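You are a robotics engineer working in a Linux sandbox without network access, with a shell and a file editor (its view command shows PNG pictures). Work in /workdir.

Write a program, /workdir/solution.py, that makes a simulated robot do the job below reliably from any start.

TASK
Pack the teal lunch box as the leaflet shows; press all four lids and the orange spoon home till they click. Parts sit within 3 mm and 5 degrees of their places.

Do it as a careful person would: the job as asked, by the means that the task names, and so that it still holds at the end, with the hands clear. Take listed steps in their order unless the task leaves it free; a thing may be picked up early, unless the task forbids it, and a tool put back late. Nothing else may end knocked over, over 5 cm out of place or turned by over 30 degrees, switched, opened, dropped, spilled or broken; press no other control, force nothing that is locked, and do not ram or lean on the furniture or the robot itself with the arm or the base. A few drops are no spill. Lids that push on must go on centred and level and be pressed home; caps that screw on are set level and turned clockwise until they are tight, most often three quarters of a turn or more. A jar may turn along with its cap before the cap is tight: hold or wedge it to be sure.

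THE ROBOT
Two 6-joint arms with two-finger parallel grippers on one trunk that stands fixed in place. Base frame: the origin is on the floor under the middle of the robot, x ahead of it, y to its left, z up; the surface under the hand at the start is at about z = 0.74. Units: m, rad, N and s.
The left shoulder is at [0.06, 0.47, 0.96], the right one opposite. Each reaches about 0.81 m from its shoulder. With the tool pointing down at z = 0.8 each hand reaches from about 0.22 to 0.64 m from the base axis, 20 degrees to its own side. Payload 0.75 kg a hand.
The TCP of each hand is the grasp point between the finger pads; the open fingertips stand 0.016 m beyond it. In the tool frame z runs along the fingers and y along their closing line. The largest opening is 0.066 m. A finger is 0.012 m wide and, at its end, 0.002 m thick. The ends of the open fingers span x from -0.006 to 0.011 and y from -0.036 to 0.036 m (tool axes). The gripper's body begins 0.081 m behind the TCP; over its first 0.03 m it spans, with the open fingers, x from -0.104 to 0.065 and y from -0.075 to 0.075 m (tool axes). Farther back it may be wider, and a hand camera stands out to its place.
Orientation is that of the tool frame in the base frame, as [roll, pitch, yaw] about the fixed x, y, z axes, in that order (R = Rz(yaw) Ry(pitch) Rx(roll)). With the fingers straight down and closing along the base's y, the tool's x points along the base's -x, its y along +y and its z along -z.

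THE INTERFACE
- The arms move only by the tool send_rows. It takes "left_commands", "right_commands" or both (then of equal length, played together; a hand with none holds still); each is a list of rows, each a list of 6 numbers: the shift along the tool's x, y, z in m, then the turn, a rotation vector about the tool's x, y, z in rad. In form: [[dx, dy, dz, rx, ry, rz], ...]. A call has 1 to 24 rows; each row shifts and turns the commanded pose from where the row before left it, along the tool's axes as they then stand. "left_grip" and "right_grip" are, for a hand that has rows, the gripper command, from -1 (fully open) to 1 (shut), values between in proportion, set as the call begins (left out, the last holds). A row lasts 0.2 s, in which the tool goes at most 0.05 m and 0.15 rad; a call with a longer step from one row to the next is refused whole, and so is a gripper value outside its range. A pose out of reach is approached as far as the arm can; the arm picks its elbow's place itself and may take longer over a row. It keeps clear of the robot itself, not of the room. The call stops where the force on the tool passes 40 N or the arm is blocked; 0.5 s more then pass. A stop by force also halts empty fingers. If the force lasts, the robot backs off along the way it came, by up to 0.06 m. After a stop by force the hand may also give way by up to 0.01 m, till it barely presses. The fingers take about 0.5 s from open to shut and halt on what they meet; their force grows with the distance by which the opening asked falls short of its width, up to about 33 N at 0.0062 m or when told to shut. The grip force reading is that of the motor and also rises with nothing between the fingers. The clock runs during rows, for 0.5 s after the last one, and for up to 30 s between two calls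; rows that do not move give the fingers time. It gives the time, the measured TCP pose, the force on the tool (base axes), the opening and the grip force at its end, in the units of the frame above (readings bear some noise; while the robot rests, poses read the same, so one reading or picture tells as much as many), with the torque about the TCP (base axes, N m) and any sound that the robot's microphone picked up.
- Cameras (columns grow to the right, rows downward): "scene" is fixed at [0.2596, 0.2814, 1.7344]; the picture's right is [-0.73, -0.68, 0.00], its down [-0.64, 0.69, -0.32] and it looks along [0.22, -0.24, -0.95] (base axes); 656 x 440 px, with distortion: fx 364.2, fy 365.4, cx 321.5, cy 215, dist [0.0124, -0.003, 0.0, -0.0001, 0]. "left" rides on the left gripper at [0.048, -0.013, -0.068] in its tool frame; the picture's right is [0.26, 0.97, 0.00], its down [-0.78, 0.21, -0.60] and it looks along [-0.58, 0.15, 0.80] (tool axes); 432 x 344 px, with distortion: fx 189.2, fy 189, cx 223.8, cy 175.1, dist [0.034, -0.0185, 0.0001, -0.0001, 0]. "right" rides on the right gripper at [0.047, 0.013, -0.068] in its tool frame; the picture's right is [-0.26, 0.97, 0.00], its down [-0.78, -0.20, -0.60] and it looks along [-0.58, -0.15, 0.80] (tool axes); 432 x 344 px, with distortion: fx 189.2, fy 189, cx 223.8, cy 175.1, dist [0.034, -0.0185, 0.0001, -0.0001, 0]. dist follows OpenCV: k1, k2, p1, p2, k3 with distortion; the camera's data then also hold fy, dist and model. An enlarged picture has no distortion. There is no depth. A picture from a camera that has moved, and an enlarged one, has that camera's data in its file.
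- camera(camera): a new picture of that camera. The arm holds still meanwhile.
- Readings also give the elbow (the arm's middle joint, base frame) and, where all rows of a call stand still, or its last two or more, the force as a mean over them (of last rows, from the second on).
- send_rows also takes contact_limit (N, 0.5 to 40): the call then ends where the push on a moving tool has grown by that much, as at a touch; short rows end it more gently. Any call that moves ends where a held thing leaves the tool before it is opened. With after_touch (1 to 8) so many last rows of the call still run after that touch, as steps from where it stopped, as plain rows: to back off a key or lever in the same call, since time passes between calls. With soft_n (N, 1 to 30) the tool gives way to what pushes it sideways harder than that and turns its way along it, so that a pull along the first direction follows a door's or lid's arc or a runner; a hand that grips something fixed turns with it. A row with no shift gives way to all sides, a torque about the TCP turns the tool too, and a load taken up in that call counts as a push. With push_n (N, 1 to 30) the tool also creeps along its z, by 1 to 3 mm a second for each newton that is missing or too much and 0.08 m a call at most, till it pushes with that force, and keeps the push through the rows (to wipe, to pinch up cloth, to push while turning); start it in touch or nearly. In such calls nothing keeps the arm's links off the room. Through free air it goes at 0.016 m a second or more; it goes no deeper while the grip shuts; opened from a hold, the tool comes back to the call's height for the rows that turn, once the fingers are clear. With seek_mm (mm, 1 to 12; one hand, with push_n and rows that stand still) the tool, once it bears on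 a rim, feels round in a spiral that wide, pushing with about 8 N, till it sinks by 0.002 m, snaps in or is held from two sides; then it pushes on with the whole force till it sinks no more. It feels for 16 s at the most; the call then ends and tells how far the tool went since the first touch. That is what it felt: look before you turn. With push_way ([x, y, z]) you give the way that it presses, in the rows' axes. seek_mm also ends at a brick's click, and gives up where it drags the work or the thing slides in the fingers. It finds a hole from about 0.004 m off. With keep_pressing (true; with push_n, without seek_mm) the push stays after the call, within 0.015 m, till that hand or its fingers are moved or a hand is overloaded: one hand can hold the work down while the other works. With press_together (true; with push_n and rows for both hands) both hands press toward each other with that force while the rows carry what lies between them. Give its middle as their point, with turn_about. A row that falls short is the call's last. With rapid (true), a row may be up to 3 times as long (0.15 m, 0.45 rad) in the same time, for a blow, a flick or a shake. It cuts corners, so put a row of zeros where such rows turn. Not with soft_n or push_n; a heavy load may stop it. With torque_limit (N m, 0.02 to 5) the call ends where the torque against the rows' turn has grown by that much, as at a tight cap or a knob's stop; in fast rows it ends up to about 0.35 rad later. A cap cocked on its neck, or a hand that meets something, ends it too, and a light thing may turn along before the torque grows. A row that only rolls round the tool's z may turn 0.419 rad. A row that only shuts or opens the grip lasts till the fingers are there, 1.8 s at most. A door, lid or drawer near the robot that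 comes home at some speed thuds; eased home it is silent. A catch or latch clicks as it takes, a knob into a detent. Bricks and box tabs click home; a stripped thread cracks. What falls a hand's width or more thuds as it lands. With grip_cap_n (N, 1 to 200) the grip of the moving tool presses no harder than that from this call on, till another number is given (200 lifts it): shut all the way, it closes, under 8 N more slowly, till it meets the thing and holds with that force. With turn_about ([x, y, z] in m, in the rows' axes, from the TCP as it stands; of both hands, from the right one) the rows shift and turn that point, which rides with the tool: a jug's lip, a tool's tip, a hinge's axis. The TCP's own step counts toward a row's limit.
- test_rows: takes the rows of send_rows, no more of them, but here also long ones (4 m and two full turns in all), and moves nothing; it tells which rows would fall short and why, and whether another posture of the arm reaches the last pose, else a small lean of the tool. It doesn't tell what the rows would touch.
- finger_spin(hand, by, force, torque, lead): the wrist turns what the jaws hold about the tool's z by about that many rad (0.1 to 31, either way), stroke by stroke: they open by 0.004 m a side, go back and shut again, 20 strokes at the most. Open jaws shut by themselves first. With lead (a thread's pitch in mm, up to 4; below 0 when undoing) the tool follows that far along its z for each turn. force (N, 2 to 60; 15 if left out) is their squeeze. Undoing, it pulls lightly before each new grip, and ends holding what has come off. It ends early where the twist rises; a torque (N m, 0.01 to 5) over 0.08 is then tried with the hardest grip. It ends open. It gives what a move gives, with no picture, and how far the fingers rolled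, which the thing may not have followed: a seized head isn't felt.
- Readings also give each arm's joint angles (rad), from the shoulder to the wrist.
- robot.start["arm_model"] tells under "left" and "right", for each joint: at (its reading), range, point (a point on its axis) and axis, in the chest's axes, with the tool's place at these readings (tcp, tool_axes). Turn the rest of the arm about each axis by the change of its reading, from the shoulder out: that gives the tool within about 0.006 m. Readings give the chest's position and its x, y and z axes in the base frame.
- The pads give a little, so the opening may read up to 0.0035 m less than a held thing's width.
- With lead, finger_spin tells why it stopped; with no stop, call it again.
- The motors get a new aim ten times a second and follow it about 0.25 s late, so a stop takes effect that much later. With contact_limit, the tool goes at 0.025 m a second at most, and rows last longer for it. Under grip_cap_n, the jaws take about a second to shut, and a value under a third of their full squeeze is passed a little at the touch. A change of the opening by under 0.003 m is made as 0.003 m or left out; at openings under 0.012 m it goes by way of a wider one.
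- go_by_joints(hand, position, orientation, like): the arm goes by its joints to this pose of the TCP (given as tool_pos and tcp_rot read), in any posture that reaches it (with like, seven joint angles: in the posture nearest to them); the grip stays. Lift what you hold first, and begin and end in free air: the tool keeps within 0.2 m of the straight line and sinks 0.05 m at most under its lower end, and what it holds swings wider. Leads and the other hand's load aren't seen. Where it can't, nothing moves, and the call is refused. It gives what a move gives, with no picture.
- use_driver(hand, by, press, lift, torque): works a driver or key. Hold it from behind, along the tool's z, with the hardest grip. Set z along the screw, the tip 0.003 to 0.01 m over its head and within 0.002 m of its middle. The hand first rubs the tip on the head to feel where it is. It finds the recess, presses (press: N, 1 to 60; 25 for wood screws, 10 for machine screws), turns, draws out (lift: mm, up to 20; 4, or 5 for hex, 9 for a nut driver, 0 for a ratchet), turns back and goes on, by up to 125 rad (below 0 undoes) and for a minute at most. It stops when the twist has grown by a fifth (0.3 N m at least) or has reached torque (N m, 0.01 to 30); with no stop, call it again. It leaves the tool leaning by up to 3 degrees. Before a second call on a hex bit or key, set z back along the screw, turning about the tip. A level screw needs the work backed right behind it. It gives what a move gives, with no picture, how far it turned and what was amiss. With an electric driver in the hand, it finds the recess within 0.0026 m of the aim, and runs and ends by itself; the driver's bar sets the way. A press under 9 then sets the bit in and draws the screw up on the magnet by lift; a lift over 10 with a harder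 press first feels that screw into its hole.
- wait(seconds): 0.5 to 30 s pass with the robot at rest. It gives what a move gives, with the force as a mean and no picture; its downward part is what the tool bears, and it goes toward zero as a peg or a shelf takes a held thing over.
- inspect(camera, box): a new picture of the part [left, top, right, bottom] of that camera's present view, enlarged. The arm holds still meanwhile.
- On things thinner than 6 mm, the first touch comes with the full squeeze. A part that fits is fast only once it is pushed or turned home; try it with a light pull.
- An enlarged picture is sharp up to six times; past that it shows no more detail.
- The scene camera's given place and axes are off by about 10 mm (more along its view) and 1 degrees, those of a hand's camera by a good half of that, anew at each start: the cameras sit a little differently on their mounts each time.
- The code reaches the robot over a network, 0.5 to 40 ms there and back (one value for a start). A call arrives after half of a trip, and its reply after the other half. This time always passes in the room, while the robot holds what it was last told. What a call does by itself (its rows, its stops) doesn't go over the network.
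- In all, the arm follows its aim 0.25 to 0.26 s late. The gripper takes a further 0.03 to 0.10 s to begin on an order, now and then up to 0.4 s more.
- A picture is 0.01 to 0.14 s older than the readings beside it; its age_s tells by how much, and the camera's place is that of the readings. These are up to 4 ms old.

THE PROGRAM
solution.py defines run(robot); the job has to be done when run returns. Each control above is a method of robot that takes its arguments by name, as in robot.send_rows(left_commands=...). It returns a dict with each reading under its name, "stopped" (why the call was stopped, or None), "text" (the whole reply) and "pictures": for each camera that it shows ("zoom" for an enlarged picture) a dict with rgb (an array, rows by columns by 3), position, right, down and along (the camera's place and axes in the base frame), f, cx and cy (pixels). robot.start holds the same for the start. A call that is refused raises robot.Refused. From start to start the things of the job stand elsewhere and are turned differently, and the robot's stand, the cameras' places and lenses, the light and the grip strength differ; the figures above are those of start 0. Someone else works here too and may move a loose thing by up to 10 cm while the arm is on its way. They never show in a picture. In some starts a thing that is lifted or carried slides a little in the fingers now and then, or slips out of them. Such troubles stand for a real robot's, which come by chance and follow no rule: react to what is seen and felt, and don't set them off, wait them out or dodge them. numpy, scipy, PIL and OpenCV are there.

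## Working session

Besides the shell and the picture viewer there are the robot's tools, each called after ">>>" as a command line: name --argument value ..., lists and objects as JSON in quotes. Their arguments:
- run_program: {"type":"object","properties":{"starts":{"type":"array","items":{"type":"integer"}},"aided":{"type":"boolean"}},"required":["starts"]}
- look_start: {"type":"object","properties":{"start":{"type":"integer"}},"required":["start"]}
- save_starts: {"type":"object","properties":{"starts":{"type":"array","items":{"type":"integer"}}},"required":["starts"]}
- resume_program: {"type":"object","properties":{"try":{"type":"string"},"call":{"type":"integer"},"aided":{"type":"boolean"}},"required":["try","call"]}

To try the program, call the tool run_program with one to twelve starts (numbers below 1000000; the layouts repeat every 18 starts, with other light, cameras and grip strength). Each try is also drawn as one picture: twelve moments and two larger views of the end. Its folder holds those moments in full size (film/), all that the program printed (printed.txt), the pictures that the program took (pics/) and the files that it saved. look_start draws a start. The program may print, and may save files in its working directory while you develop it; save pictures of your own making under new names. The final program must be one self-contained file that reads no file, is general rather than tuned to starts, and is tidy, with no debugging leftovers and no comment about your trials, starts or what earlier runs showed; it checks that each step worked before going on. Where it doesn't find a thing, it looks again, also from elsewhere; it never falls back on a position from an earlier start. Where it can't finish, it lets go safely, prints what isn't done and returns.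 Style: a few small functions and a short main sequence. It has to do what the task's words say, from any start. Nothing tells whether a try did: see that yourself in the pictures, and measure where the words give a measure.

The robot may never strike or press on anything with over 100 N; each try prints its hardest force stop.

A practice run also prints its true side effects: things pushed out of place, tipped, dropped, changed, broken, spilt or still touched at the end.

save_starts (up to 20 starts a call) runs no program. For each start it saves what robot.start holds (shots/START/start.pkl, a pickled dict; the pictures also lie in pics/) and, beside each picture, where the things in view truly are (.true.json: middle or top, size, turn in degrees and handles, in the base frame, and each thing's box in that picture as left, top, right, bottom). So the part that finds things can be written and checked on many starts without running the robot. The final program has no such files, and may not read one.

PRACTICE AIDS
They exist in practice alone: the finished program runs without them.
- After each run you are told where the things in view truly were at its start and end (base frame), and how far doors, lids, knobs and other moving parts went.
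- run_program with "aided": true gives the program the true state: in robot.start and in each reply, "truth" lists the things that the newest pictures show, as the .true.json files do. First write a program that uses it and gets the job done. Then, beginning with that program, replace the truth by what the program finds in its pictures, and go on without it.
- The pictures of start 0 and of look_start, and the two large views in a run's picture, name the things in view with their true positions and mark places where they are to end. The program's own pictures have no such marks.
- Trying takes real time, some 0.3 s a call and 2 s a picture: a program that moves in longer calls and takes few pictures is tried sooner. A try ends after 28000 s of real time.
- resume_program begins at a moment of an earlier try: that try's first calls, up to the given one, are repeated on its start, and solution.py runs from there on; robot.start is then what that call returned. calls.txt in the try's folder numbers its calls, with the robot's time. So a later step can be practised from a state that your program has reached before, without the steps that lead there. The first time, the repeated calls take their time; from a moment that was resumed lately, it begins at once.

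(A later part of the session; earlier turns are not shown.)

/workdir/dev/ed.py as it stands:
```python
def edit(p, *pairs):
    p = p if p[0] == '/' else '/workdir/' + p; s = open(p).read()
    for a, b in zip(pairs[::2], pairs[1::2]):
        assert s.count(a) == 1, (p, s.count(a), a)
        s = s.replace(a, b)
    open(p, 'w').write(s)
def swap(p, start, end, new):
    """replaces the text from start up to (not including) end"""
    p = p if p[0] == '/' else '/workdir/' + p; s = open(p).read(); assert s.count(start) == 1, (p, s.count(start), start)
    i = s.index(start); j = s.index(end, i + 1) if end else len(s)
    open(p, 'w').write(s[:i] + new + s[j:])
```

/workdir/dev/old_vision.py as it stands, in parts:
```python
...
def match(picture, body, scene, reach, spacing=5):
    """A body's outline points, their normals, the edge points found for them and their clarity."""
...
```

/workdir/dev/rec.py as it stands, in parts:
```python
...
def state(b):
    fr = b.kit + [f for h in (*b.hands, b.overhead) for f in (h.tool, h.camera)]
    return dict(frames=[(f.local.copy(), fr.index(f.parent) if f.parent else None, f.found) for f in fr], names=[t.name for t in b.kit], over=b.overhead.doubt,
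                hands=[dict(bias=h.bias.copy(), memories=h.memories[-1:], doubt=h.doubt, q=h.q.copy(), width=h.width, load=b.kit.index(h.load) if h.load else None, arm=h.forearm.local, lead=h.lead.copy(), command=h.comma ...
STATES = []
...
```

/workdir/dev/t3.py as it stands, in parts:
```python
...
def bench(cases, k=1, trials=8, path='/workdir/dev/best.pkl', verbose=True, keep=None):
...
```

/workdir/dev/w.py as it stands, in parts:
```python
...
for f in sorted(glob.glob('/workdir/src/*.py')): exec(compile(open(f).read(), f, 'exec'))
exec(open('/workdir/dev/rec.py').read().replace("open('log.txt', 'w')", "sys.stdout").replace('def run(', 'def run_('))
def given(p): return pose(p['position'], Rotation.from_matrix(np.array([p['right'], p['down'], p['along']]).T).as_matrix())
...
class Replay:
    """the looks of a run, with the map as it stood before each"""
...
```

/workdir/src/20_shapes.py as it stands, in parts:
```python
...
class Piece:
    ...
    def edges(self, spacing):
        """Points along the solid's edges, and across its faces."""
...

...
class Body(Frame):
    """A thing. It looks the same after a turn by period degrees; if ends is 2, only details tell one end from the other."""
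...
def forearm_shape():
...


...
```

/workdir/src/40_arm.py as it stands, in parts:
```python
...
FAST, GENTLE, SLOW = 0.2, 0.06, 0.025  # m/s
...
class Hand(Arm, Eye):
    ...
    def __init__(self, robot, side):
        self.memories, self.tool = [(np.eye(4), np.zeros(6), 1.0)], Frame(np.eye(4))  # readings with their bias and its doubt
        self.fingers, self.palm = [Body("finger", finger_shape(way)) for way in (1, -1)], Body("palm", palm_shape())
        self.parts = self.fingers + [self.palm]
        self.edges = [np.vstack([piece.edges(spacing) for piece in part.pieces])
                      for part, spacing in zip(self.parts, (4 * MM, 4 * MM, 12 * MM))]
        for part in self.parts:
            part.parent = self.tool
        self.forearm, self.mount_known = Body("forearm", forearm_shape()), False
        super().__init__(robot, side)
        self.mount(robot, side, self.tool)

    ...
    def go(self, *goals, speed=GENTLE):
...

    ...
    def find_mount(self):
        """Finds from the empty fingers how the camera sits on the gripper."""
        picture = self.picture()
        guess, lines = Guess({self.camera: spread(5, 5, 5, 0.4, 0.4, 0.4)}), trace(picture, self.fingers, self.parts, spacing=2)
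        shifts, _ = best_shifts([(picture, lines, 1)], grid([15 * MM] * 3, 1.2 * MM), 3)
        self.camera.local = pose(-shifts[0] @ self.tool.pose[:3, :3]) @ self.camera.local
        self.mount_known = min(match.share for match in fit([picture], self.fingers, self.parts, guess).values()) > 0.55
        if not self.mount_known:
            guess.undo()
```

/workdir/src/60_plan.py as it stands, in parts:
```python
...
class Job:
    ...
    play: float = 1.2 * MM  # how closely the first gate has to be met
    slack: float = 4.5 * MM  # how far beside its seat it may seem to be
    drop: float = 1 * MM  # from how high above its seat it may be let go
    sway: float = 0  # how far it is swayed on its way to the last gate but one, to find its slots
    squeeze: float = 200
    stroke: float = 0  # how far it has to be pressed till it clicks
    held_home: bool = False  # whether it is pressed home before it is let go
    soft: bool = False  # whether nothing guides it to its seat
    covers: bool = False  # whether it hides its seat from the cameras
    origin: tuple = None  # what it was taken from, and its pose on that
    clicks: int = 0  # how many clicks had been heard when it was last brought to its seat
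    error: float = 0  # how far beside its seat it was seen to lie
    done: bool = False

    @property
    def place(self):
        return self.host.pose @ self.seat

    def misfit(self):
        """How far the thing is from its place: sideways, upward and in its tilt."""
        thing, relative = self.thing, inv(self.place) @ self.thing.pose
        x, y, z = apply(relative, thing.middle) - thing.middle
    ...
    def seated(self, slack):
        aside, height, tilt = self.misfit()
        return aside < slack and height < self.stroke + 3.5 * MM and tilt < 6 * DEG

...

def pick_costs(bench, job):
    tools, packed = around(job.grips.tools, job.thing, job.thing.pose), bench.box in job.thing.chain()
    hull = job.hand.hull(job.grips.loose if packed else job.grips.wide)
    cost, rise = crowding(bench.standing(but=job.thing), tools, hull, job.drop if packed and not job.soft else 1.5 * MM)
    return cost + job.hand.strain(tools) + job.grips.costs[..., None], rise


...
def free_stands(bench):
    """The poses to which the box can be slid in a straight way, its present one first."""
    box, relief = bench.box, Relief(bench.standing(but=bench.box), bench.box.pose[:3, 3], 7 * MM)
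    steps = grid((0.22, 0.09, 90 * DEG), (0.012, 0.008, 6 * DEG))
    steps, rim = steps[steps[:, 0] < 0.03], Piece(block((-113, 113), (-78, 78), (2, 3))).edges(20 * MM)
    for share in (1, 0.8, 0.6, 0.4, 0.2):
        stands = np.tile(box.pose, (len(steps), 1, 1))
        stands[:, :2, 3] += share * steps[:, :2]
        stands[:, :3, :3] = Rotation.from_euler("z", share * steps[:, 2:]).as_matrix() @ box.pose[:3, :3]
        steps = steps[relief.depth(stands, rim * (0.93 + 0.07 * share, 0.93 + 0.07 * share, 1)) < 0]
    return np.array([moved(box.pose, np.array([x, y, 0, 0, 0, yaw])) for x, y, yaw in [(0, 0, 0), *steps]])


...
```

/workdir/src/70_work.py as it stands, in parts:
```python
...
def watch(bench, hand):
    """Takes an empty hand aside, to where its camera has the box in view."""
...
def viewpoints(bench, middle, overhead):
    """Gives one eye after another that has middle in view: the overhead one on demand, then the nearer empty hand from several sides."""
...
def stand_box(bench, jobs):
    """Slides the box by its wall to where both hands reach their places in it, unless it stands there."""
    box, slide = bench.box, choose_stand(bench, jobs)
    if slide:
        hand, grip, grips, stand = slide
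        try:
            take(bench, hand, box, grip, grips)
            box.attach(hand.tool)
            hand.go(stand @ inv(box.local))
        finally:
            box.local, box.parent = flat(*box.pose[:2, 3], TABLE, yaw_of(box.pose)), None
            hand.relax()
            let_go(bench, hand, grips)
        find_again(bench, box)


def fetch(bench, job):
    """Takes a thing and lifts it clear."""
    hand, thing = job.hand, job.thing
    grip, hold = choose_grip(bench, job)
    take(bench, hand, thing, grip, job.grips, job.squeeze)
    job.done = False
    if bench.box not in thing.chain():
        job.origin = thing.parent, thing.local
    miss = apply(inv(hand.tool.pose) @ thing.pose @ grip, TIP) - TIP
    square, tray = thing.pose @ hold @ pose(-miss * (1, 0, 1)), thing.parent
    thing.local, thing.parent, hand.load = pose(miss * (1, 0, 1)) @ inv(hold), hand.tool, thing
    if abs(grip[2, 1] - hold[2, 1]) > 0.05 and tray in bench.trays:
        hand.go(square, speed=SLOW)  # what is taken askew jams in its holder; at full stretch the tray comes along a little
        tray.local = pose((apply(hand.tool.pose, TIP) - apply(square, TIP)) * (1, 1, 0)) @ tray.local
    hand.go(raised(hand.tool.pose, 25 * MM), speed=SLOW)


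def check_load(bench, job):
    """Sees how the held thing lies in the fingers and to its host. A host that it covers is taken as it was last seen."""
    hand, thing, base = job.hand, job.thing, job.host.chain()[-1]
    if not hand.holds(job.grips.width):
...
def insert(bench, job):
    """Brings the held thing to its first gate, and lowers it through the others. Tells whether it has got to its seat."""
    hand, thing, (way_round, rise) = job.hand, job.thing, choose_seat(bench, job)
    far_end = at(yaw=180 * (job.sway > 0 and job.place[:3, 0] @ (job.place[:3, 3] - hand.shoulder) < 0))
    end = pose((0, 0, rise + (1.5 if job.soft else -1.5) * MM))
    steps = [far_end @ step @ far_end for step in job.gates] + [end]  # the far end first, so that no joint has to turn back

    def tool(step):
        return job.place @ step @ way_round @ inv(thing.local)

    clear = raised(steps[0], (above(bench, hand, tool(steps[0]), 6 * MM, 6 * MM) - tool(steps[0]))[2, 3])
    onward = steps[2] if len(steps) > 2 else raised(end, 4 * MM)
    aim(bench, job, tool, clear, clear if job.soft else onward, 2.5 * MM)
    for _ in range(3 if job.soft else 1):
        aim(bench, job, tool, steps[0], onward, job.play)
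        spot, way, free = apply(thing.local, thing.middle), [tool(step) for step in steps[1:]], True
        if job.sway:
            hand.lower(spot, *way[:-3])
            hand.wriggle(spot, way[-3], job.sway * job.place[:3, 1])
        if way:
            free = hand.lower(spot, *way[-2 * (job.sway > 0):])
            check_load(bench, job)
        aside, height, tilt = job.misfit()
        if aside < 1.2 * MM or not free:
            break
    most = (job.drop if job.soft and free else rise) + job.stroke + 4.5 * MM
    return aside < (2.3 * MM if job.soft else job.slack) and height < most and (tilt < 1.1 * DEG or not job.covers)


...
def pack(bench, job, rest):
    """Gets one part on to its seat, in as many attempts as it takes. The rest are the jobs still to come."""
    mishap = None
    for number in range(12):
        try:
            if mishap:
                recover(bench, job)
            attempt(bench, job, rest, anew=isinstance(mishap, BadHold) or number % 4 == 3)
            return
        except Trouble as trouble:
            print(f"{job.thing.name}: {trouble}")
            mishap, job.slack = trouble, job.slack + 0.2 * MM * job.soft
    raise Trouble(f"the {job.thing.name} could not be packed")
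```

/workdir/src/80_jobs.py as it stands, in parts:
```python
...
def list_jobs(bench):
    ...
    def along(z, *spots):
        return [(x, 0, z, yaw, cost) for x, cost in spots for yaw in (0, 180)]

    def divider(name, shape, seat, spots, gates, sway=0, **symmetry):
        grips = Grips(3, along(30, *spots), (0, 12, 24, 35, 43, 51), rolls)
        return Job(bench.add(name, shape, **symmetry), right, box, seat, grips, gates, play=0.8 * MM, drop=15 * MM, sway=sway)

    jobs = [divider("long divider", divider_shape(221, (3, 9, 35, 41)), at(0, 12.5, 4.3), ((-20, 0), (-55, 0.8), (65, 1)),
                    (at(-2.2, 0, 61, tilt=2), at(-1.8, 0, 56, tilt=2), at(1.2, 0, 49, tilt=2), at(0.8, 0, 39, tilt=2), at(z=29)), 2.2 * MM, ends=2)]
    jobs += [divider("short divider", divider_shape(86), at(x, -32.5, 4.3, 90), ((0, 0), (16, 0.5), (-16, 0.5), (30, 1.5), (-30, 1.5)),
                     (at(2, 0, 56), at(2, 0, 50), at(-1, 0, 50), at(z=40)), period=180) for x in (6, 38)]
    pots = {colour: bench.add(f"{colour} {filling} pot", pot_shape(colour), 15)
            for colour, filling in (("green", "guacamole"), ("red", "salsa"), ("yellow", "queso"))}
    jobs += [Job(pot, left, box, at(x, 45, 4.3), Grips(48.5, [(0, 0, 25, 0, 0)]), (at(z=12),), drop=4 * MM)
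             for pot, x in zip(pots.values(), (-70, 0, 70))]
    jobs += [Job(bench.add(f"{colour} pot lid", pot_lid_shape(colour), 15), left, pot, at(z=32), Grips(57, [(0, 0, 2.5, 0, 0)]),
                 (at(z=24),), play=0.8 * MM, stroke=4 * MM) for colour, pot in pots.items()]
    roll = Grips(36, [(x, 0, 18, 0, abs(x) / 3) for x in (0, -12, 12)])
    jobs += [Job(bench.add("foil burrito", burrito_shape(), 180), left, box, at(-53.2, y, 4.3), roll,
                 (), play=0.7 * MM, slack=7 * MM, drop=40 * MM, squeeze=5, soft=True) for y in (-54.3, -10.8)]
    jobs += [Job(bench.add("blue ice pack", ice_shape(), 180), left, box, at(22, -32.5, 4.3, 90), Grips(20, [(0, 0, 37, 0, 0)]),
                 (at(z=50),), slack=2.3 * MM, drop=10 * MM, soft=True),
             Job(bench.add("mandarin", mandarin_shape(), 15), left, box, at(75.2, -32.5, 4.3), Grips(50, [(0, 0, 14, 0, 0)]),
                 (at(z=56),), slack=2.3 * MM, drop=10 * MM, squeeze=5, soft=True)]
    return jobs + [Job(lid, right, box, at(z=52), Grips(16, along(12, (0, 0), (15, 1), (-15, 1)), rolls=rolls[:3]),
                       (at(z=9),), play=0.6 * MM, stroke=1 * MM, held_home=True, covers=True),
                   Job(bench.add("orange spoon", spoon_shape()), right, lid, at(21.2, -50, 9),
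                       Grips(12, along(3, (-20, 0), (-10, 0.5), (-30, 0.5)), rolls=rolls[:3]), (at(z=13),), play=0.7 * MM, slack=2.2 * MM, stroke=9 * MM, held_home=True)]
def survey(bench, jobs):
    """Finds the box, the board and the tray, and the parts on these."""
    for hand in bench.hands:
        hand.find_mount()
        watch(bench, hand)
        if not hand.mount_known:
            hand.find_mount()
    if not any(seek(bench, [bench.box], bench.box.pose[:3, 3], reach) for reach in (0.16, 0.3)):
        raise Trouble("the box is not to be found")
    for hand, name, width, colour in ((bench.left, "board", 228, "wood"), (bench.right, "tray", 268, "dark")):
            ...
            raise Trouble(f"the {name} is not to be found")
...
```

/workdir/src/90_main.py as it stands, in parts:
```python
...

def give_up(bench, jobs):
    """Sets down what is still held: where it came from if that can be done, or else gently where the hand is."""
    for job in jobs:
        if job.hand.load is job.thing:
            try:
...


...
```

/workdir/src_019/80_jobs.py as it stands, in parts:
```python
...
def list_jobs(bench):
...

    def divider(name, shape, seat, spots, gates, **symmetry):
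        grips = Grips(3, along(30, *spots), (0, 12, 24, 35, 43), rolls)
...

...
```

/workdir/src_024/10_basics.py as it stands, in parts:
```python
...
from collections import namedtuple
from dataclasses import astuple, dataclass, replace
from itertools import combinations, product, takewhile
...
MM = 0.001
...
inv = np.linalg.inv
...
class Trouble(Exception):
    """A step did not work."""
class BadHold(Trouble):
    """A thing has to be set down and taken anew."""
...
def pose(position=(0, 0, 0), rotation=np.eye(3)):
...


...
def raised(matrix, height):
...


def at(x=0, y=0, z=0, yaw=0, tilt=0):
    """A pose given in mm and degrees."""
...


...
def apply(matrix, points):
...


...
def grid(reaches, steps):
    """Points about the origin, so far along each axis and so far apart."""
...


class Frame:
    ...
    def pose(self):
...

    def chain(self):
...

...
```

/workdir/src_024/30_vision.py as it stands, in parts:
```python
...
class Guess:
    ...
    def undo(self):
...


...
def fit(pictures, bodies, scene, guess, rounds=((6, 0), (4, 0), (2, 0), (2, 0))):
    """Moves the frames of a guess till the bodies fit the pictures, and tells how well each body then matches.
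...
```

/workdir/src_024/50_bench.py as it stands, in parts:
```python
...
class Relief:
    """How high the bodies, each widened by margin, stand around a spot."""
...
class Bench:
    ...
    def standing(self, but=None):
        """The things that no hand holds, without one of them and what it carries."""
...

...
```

```bash
cd /workdir && cp -r src src_025 && ./p <<'EOF'
from ed import *
edit('src/60_plan.py',
'''    covers: bool = False  # whether it hides its seat from the cameras
''','''    covers: bool = False  # whether it hides its seat from the cameras
    rocks: bool = False  # whether it lies rolled aside where it leans on something
''',
'''    error: float = 0  # how far beside its seat it was seen to lie
''','''    error: float = 0  # how far beside its seat it was seen to lie
    leeway: float = 0  # what is added to the slack, after attempts that have failed
''',
'''        return aside < slack and height''', '''        return aside < slack + self.leeway and height''',
'''def pick_costs(bench, job):''', '''def clearing(bench, thing, margin):
    """The least shift after which nothing comes within margin of a lying thing; none if there is no such room."""
    shifts = np.array(sorted(grid((45 * MM, 45 * MM, 0), 3 * MM), key=norm))
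    points = apply(raised(thing.pose, 1.5 * MM), thing.pieces[0].edges(8 * MM))
    heights = Relief(bench.standing(but=thing), thing.pose[:3, 3], margin).at(points + shifts[:, None])
    return shifts[(heights < points[:, 2]).all(1).argmax()]


def pick_costs(bench, job):''',
'''bench.box.pose[:3, 3], 7 * MM)
    steps = grid(''', '''bench.box.pose[:3, 3], 5 * MM)
    steps = grid(''')
edit('src/70_work.py',
'''            hand.go(stand @ inv(box.local))
''','''            goal = stand @ inv(box.local)
            hand.go(goal)
            hand.go(pose((goal - hand.tool.pose)[:3, 3]) @ goal)  # the box's drag holds the soft arm back
''',
'''    if bench.box not in thing.chain():
        job.origin = thing.parent, thing.local
''','''    leans = job.rocks and thing.parent in bench.trays and clearing(bench, thing, 4 * MM).any()
    if thing.parent in bench.trays:
        job.origin = thing.parent, inv(thing.parent.pose) @ pose(clearing(bench, thing, 11 * MM) if leans else 0) @ thing.pose
''',
'''    hand.go(raised(hand.tool.pose, 25 * MM), speed=SLOW)


def check_load''','''    hand.go(raised(hand.tool.pose, 25 * MM), speed=SLOW)
    if leans:
        raise BadHold(f"the {thing.name} lay against something, and has to be laid flat first")


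def check_load''',
'''(job.sway > 0 and job.place''', '''(thing.ends > 1 and job.place''',
'''    return aside < (2.3 * MM if job.soft else job.slack) and''', '''    return aside < (2.3 * MM + job.leeway if job.soft else job.slack) and''',
'''            mishap, job.slack = trouble, job.slack + 0.2 * MM * job.soft''',
'''            mishap, job.leeway = trouble, 0.2 * MM * number * job.soft''')
edit('src/80_jobs.py',
'''gates, sway=0, **symmetry):''', '''gates, **symmetry):''',
'''drop=15 * MM, sway=sway)''', '''drop=15 * MM, sway=2.2 * MM)''',
'''at(z=29)), 2.2 * MM, ends=2)]''', '''at(z=29)), ends=2)]''',
'''at(-1, 0, 50), at(z=40)), period''', '''at(-1, 0, 49), at(z=36), at(z=27)), period''',
'''squeeze=5, soft=True) for y''', '''squeeze=5, soft=True, rocks=True) for y''',
'''        hand.find_mount()
        watch(bench, hand)
        if not hand.mount_known:
            hand.find_mount()
''', '''        stops = viewpoints(bench, bench.box.pose[:3, 3] - (0, 0.1 * hand.sign, 0), overhead=True)
        if not (hand.find_mount() or any(hand.find_mount() for _ in stops)):
            raise Trouble(f"the {hand.side} camera does not see its fingers")
''')
edit('src/40_arm.py',
'''        self.forearm, self.mount_known = Body("forearm", forearm_shape()), False
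''', '''        self.forearm = Body("forearm", forearm_shape())
''',
'''Finds from the empty fingers how the camera sits on the gripper."""''', '''Finds from the empty fingers how the camera sits on the gripper. Tells whether they showed well enough."""''',
'''        self.mount_known = min(match.share for match in fit([picture], self.fingers, self.parts, guess).values()) > 0.55
        if not self.mount_known:
            guess.undo()
''', '''        found = min(match.share for match in fit([picture], self.fingers, self.parts, guess).values()) > 0.55
        if not found:
            guess.undo()
        return found
''')
edit('dev/rec.py', ', mount_known=h.mount_known', '')
edit('src/10_basics.py', 'from dataclasses', 'from contextlib import suppress\nfrom dataclasses')
edit('src/90_main.py', '''        give_up(bench, jobs)
    for hand in bench.hands:
        watch(bench, hand)
''', '''        with suppress(Trouble):
            give_up(bench, jobs)
    for hand in bench.hands:
        with suppress(Trouble):
            watch(bench, hand)
''')
EOF
grep -n "mount_known" -r src dev | head; ./p <<'EOF'
from w import *
for run, n in (('025_start8', 496), ('025_start8', 538), ('025_start12', None), ('025_start17', None), ('025_start0', None), ('025_start10', None), ('025_start13', None), ('025_start16', None), ('025_start2', None)):
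    R = Replay(run); n = n or [x[0] for x in R.S if x[1] == 'foil burrito'][1]
    b, jobs, P, f, l = R.at(n)
    t = time.time()
    print(run, n, [(clearing(b, j.thing, 4 * MM) / MM, clearing(b, j.thing, 11 * MM) / MM) for j in jobs[9:11]], time.time() - t)
EOF
```

```text
dev/t1.py:23:    P,=get('wideL',l); c=l.camera.local; l.find_mount(P); out.append(f'L{l.mount_known} {offset(c,l.camera.local)/U}')
dev/t1.py:30:    P,=get('wideR',r); c=r.camera.local; r.find_mount(P); out.append(f'R{r.mount_known} {offset(c,r.camera.local)/U}'); b.adjust({r:P})
025_start8 496 [(array([ 9.,  0., -0.]), array([15.,  0., -0.])), (array([ 0., -6., -0.]), array([  0., -15.,  -0.]))] 0.44014811515808105
025_start8 538 [(array([ 0.,  0., -0.]), array([ 0.,  0., -0.])), (array([ 0., -9., -0.]), array([  0., -15.,  -0.]))] 0.3557088375091553
025_start12 501 [(array([ 3.,  0., -0.]), array([12.,  0., -0.])), (array([ 0.,  0., -0.]), array([ 0.,  0., -0.]))] 0.3139686584472656
025_start17 544 [(array([ 6., -6., -0.]), array([ 0.,  0., -0.])), (array([ 0., -6., -0.]), array([  0., -12.,  -0.]))] 0.3072812557220459
025_start0 507 [(array([ 0.,  0., -0.]), array([ 0.,  0., -0.])), (array([ 0.,  0., -0.]), array([ 0.,  0., -0.]))] 0.3095211982727051
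025_start10 496 [(array([ 0.,  0., -0.]), array([ 0.,  0., -0.])), (array([ 0.,  0., -0.]), array([ 0.,  0., -0.]))] 0.30344390869140625
025_start13 518 [(array([ 0.,  0., -0.]), array([ 0.,  0., -0.])), (array([ 0.,  0., -0.]), array([ 0.,  0., -0.]))] 0.30611205101013184
025_start16 725 [(array([ 0.,  0., -0.]), array([ 0.,  0., -0.])), (array([ 0.,  0., -0.]), array([ 0.,  0., -0.]))] 0.3032100200653076
025_start2 494 [(array([ 0.,  0., -0.]), array([ 0.,  0., -0.])), (array([ 0.,  0., -0.]), array([ 0.,  0., -0.]))] 0.30715084075927734grep: dev/data/bur_021_start10.pkl: binary file matches
grep: dev/data/bur_020_start9.pkl: binary file matches
grep: dev/data/bur_021_start14.pkl: binary file matches
grep: dev/data/bur_020_start11.pkl: binary file matches
grep: dev/data/bur_020_start3.pkl: binary file matches
grep: dev/data/bur_021_start8.pkl: binary file matches
grep: dev/data/bur_020_start7.pkl: binary file matches
grep: dev/data/bur_020_start1.pkl: binary file matches
grep: dev/data/bur_021_start6.pkl: binary file matches
grep: dev/data/bur_020_start5.pkl: binary file matches
```

```bash
cd /workdir && ./p <<'EOF'
from ed import *
edit('src/60_plan.py', 'grid((45 * MM, 45 * MM, 0), 3 * MM), key=norm', 'grid((90 * MM, 90 * MM, 0), 4 * MM), key=norm')
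edit('src/70_work.py',
'''    leans = job.rocks and thing.parent in bench.trays and clearing(bench, thing, 4 * MM).any()
    if thing.parent in bench.trays:
        job.origin = thing.parent, inv(thing.parent.pose) @ pose(clearing(bench, thing, 11 * MM) if leans else 0) @ thing.pose
''', '''    leans = job.rocks and thing.parent in bench.trays and clearing(bench, thing, 2.5 * MM).any()
    away = clearing(bench, thing, 10 * MM) if leans else np.zeros(3)
    if thing.parent in bench.trays:
        job.origin = thing.parent, inv(thing.parent.pose) @ pose(away) @ thing.pose
''', '''    if leans:
        raise BadHold''', '''    if away.any():
        raise BadHold''')
EOF
./p <<'EOF'
from w import *
for run, n in (('025_start8', 496), ('025_start8', 538), ('025_start12', None), ('025_start17', None)):
    R = Replay(run); n = n or [x[0] for x in R.S if x[1] == 'foil burrito'][1]
    b, jobs, P, f, l = R.at(n)
    t = time.time()
    print(run, n, [(clearing(b, j.thing, 2.5 * MM) / MM, clearing(b, j.thing, 10 * MM) / MM) for j in jobs[9:11]], time.time() - t)
EOF
./mk dev/none.py
```

```text
025_start8 496 [(array([ 8.,  0., -0.]), array([16.,  0., -0.])), (array([ 0., -4., -0.]), array([  0., -12.,  -0.]))] 0.8922989368438721
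025_start8 538 [(array([ 0.,  0., -0.]), array([-56., -16.,  -0.])), (array([ 0., -8., -0.]), array([  0., -16.,  -0.]))] 0.8497869968414307
025_start12 501 [(array([ 4.,  0., -0.]), array([12.,  0., -0.])), (array([ 0.,  0., -0.]), array([ 0.,  0., -0.]))] 0.67525315284729
025_start17 544 [(array([ 4., -4., -0.]), array([ 0.,  0., -0.])), (array([ 0., -4., -0.]), array([  0., -12.,  -0.]))] 0.8189280033111572
```

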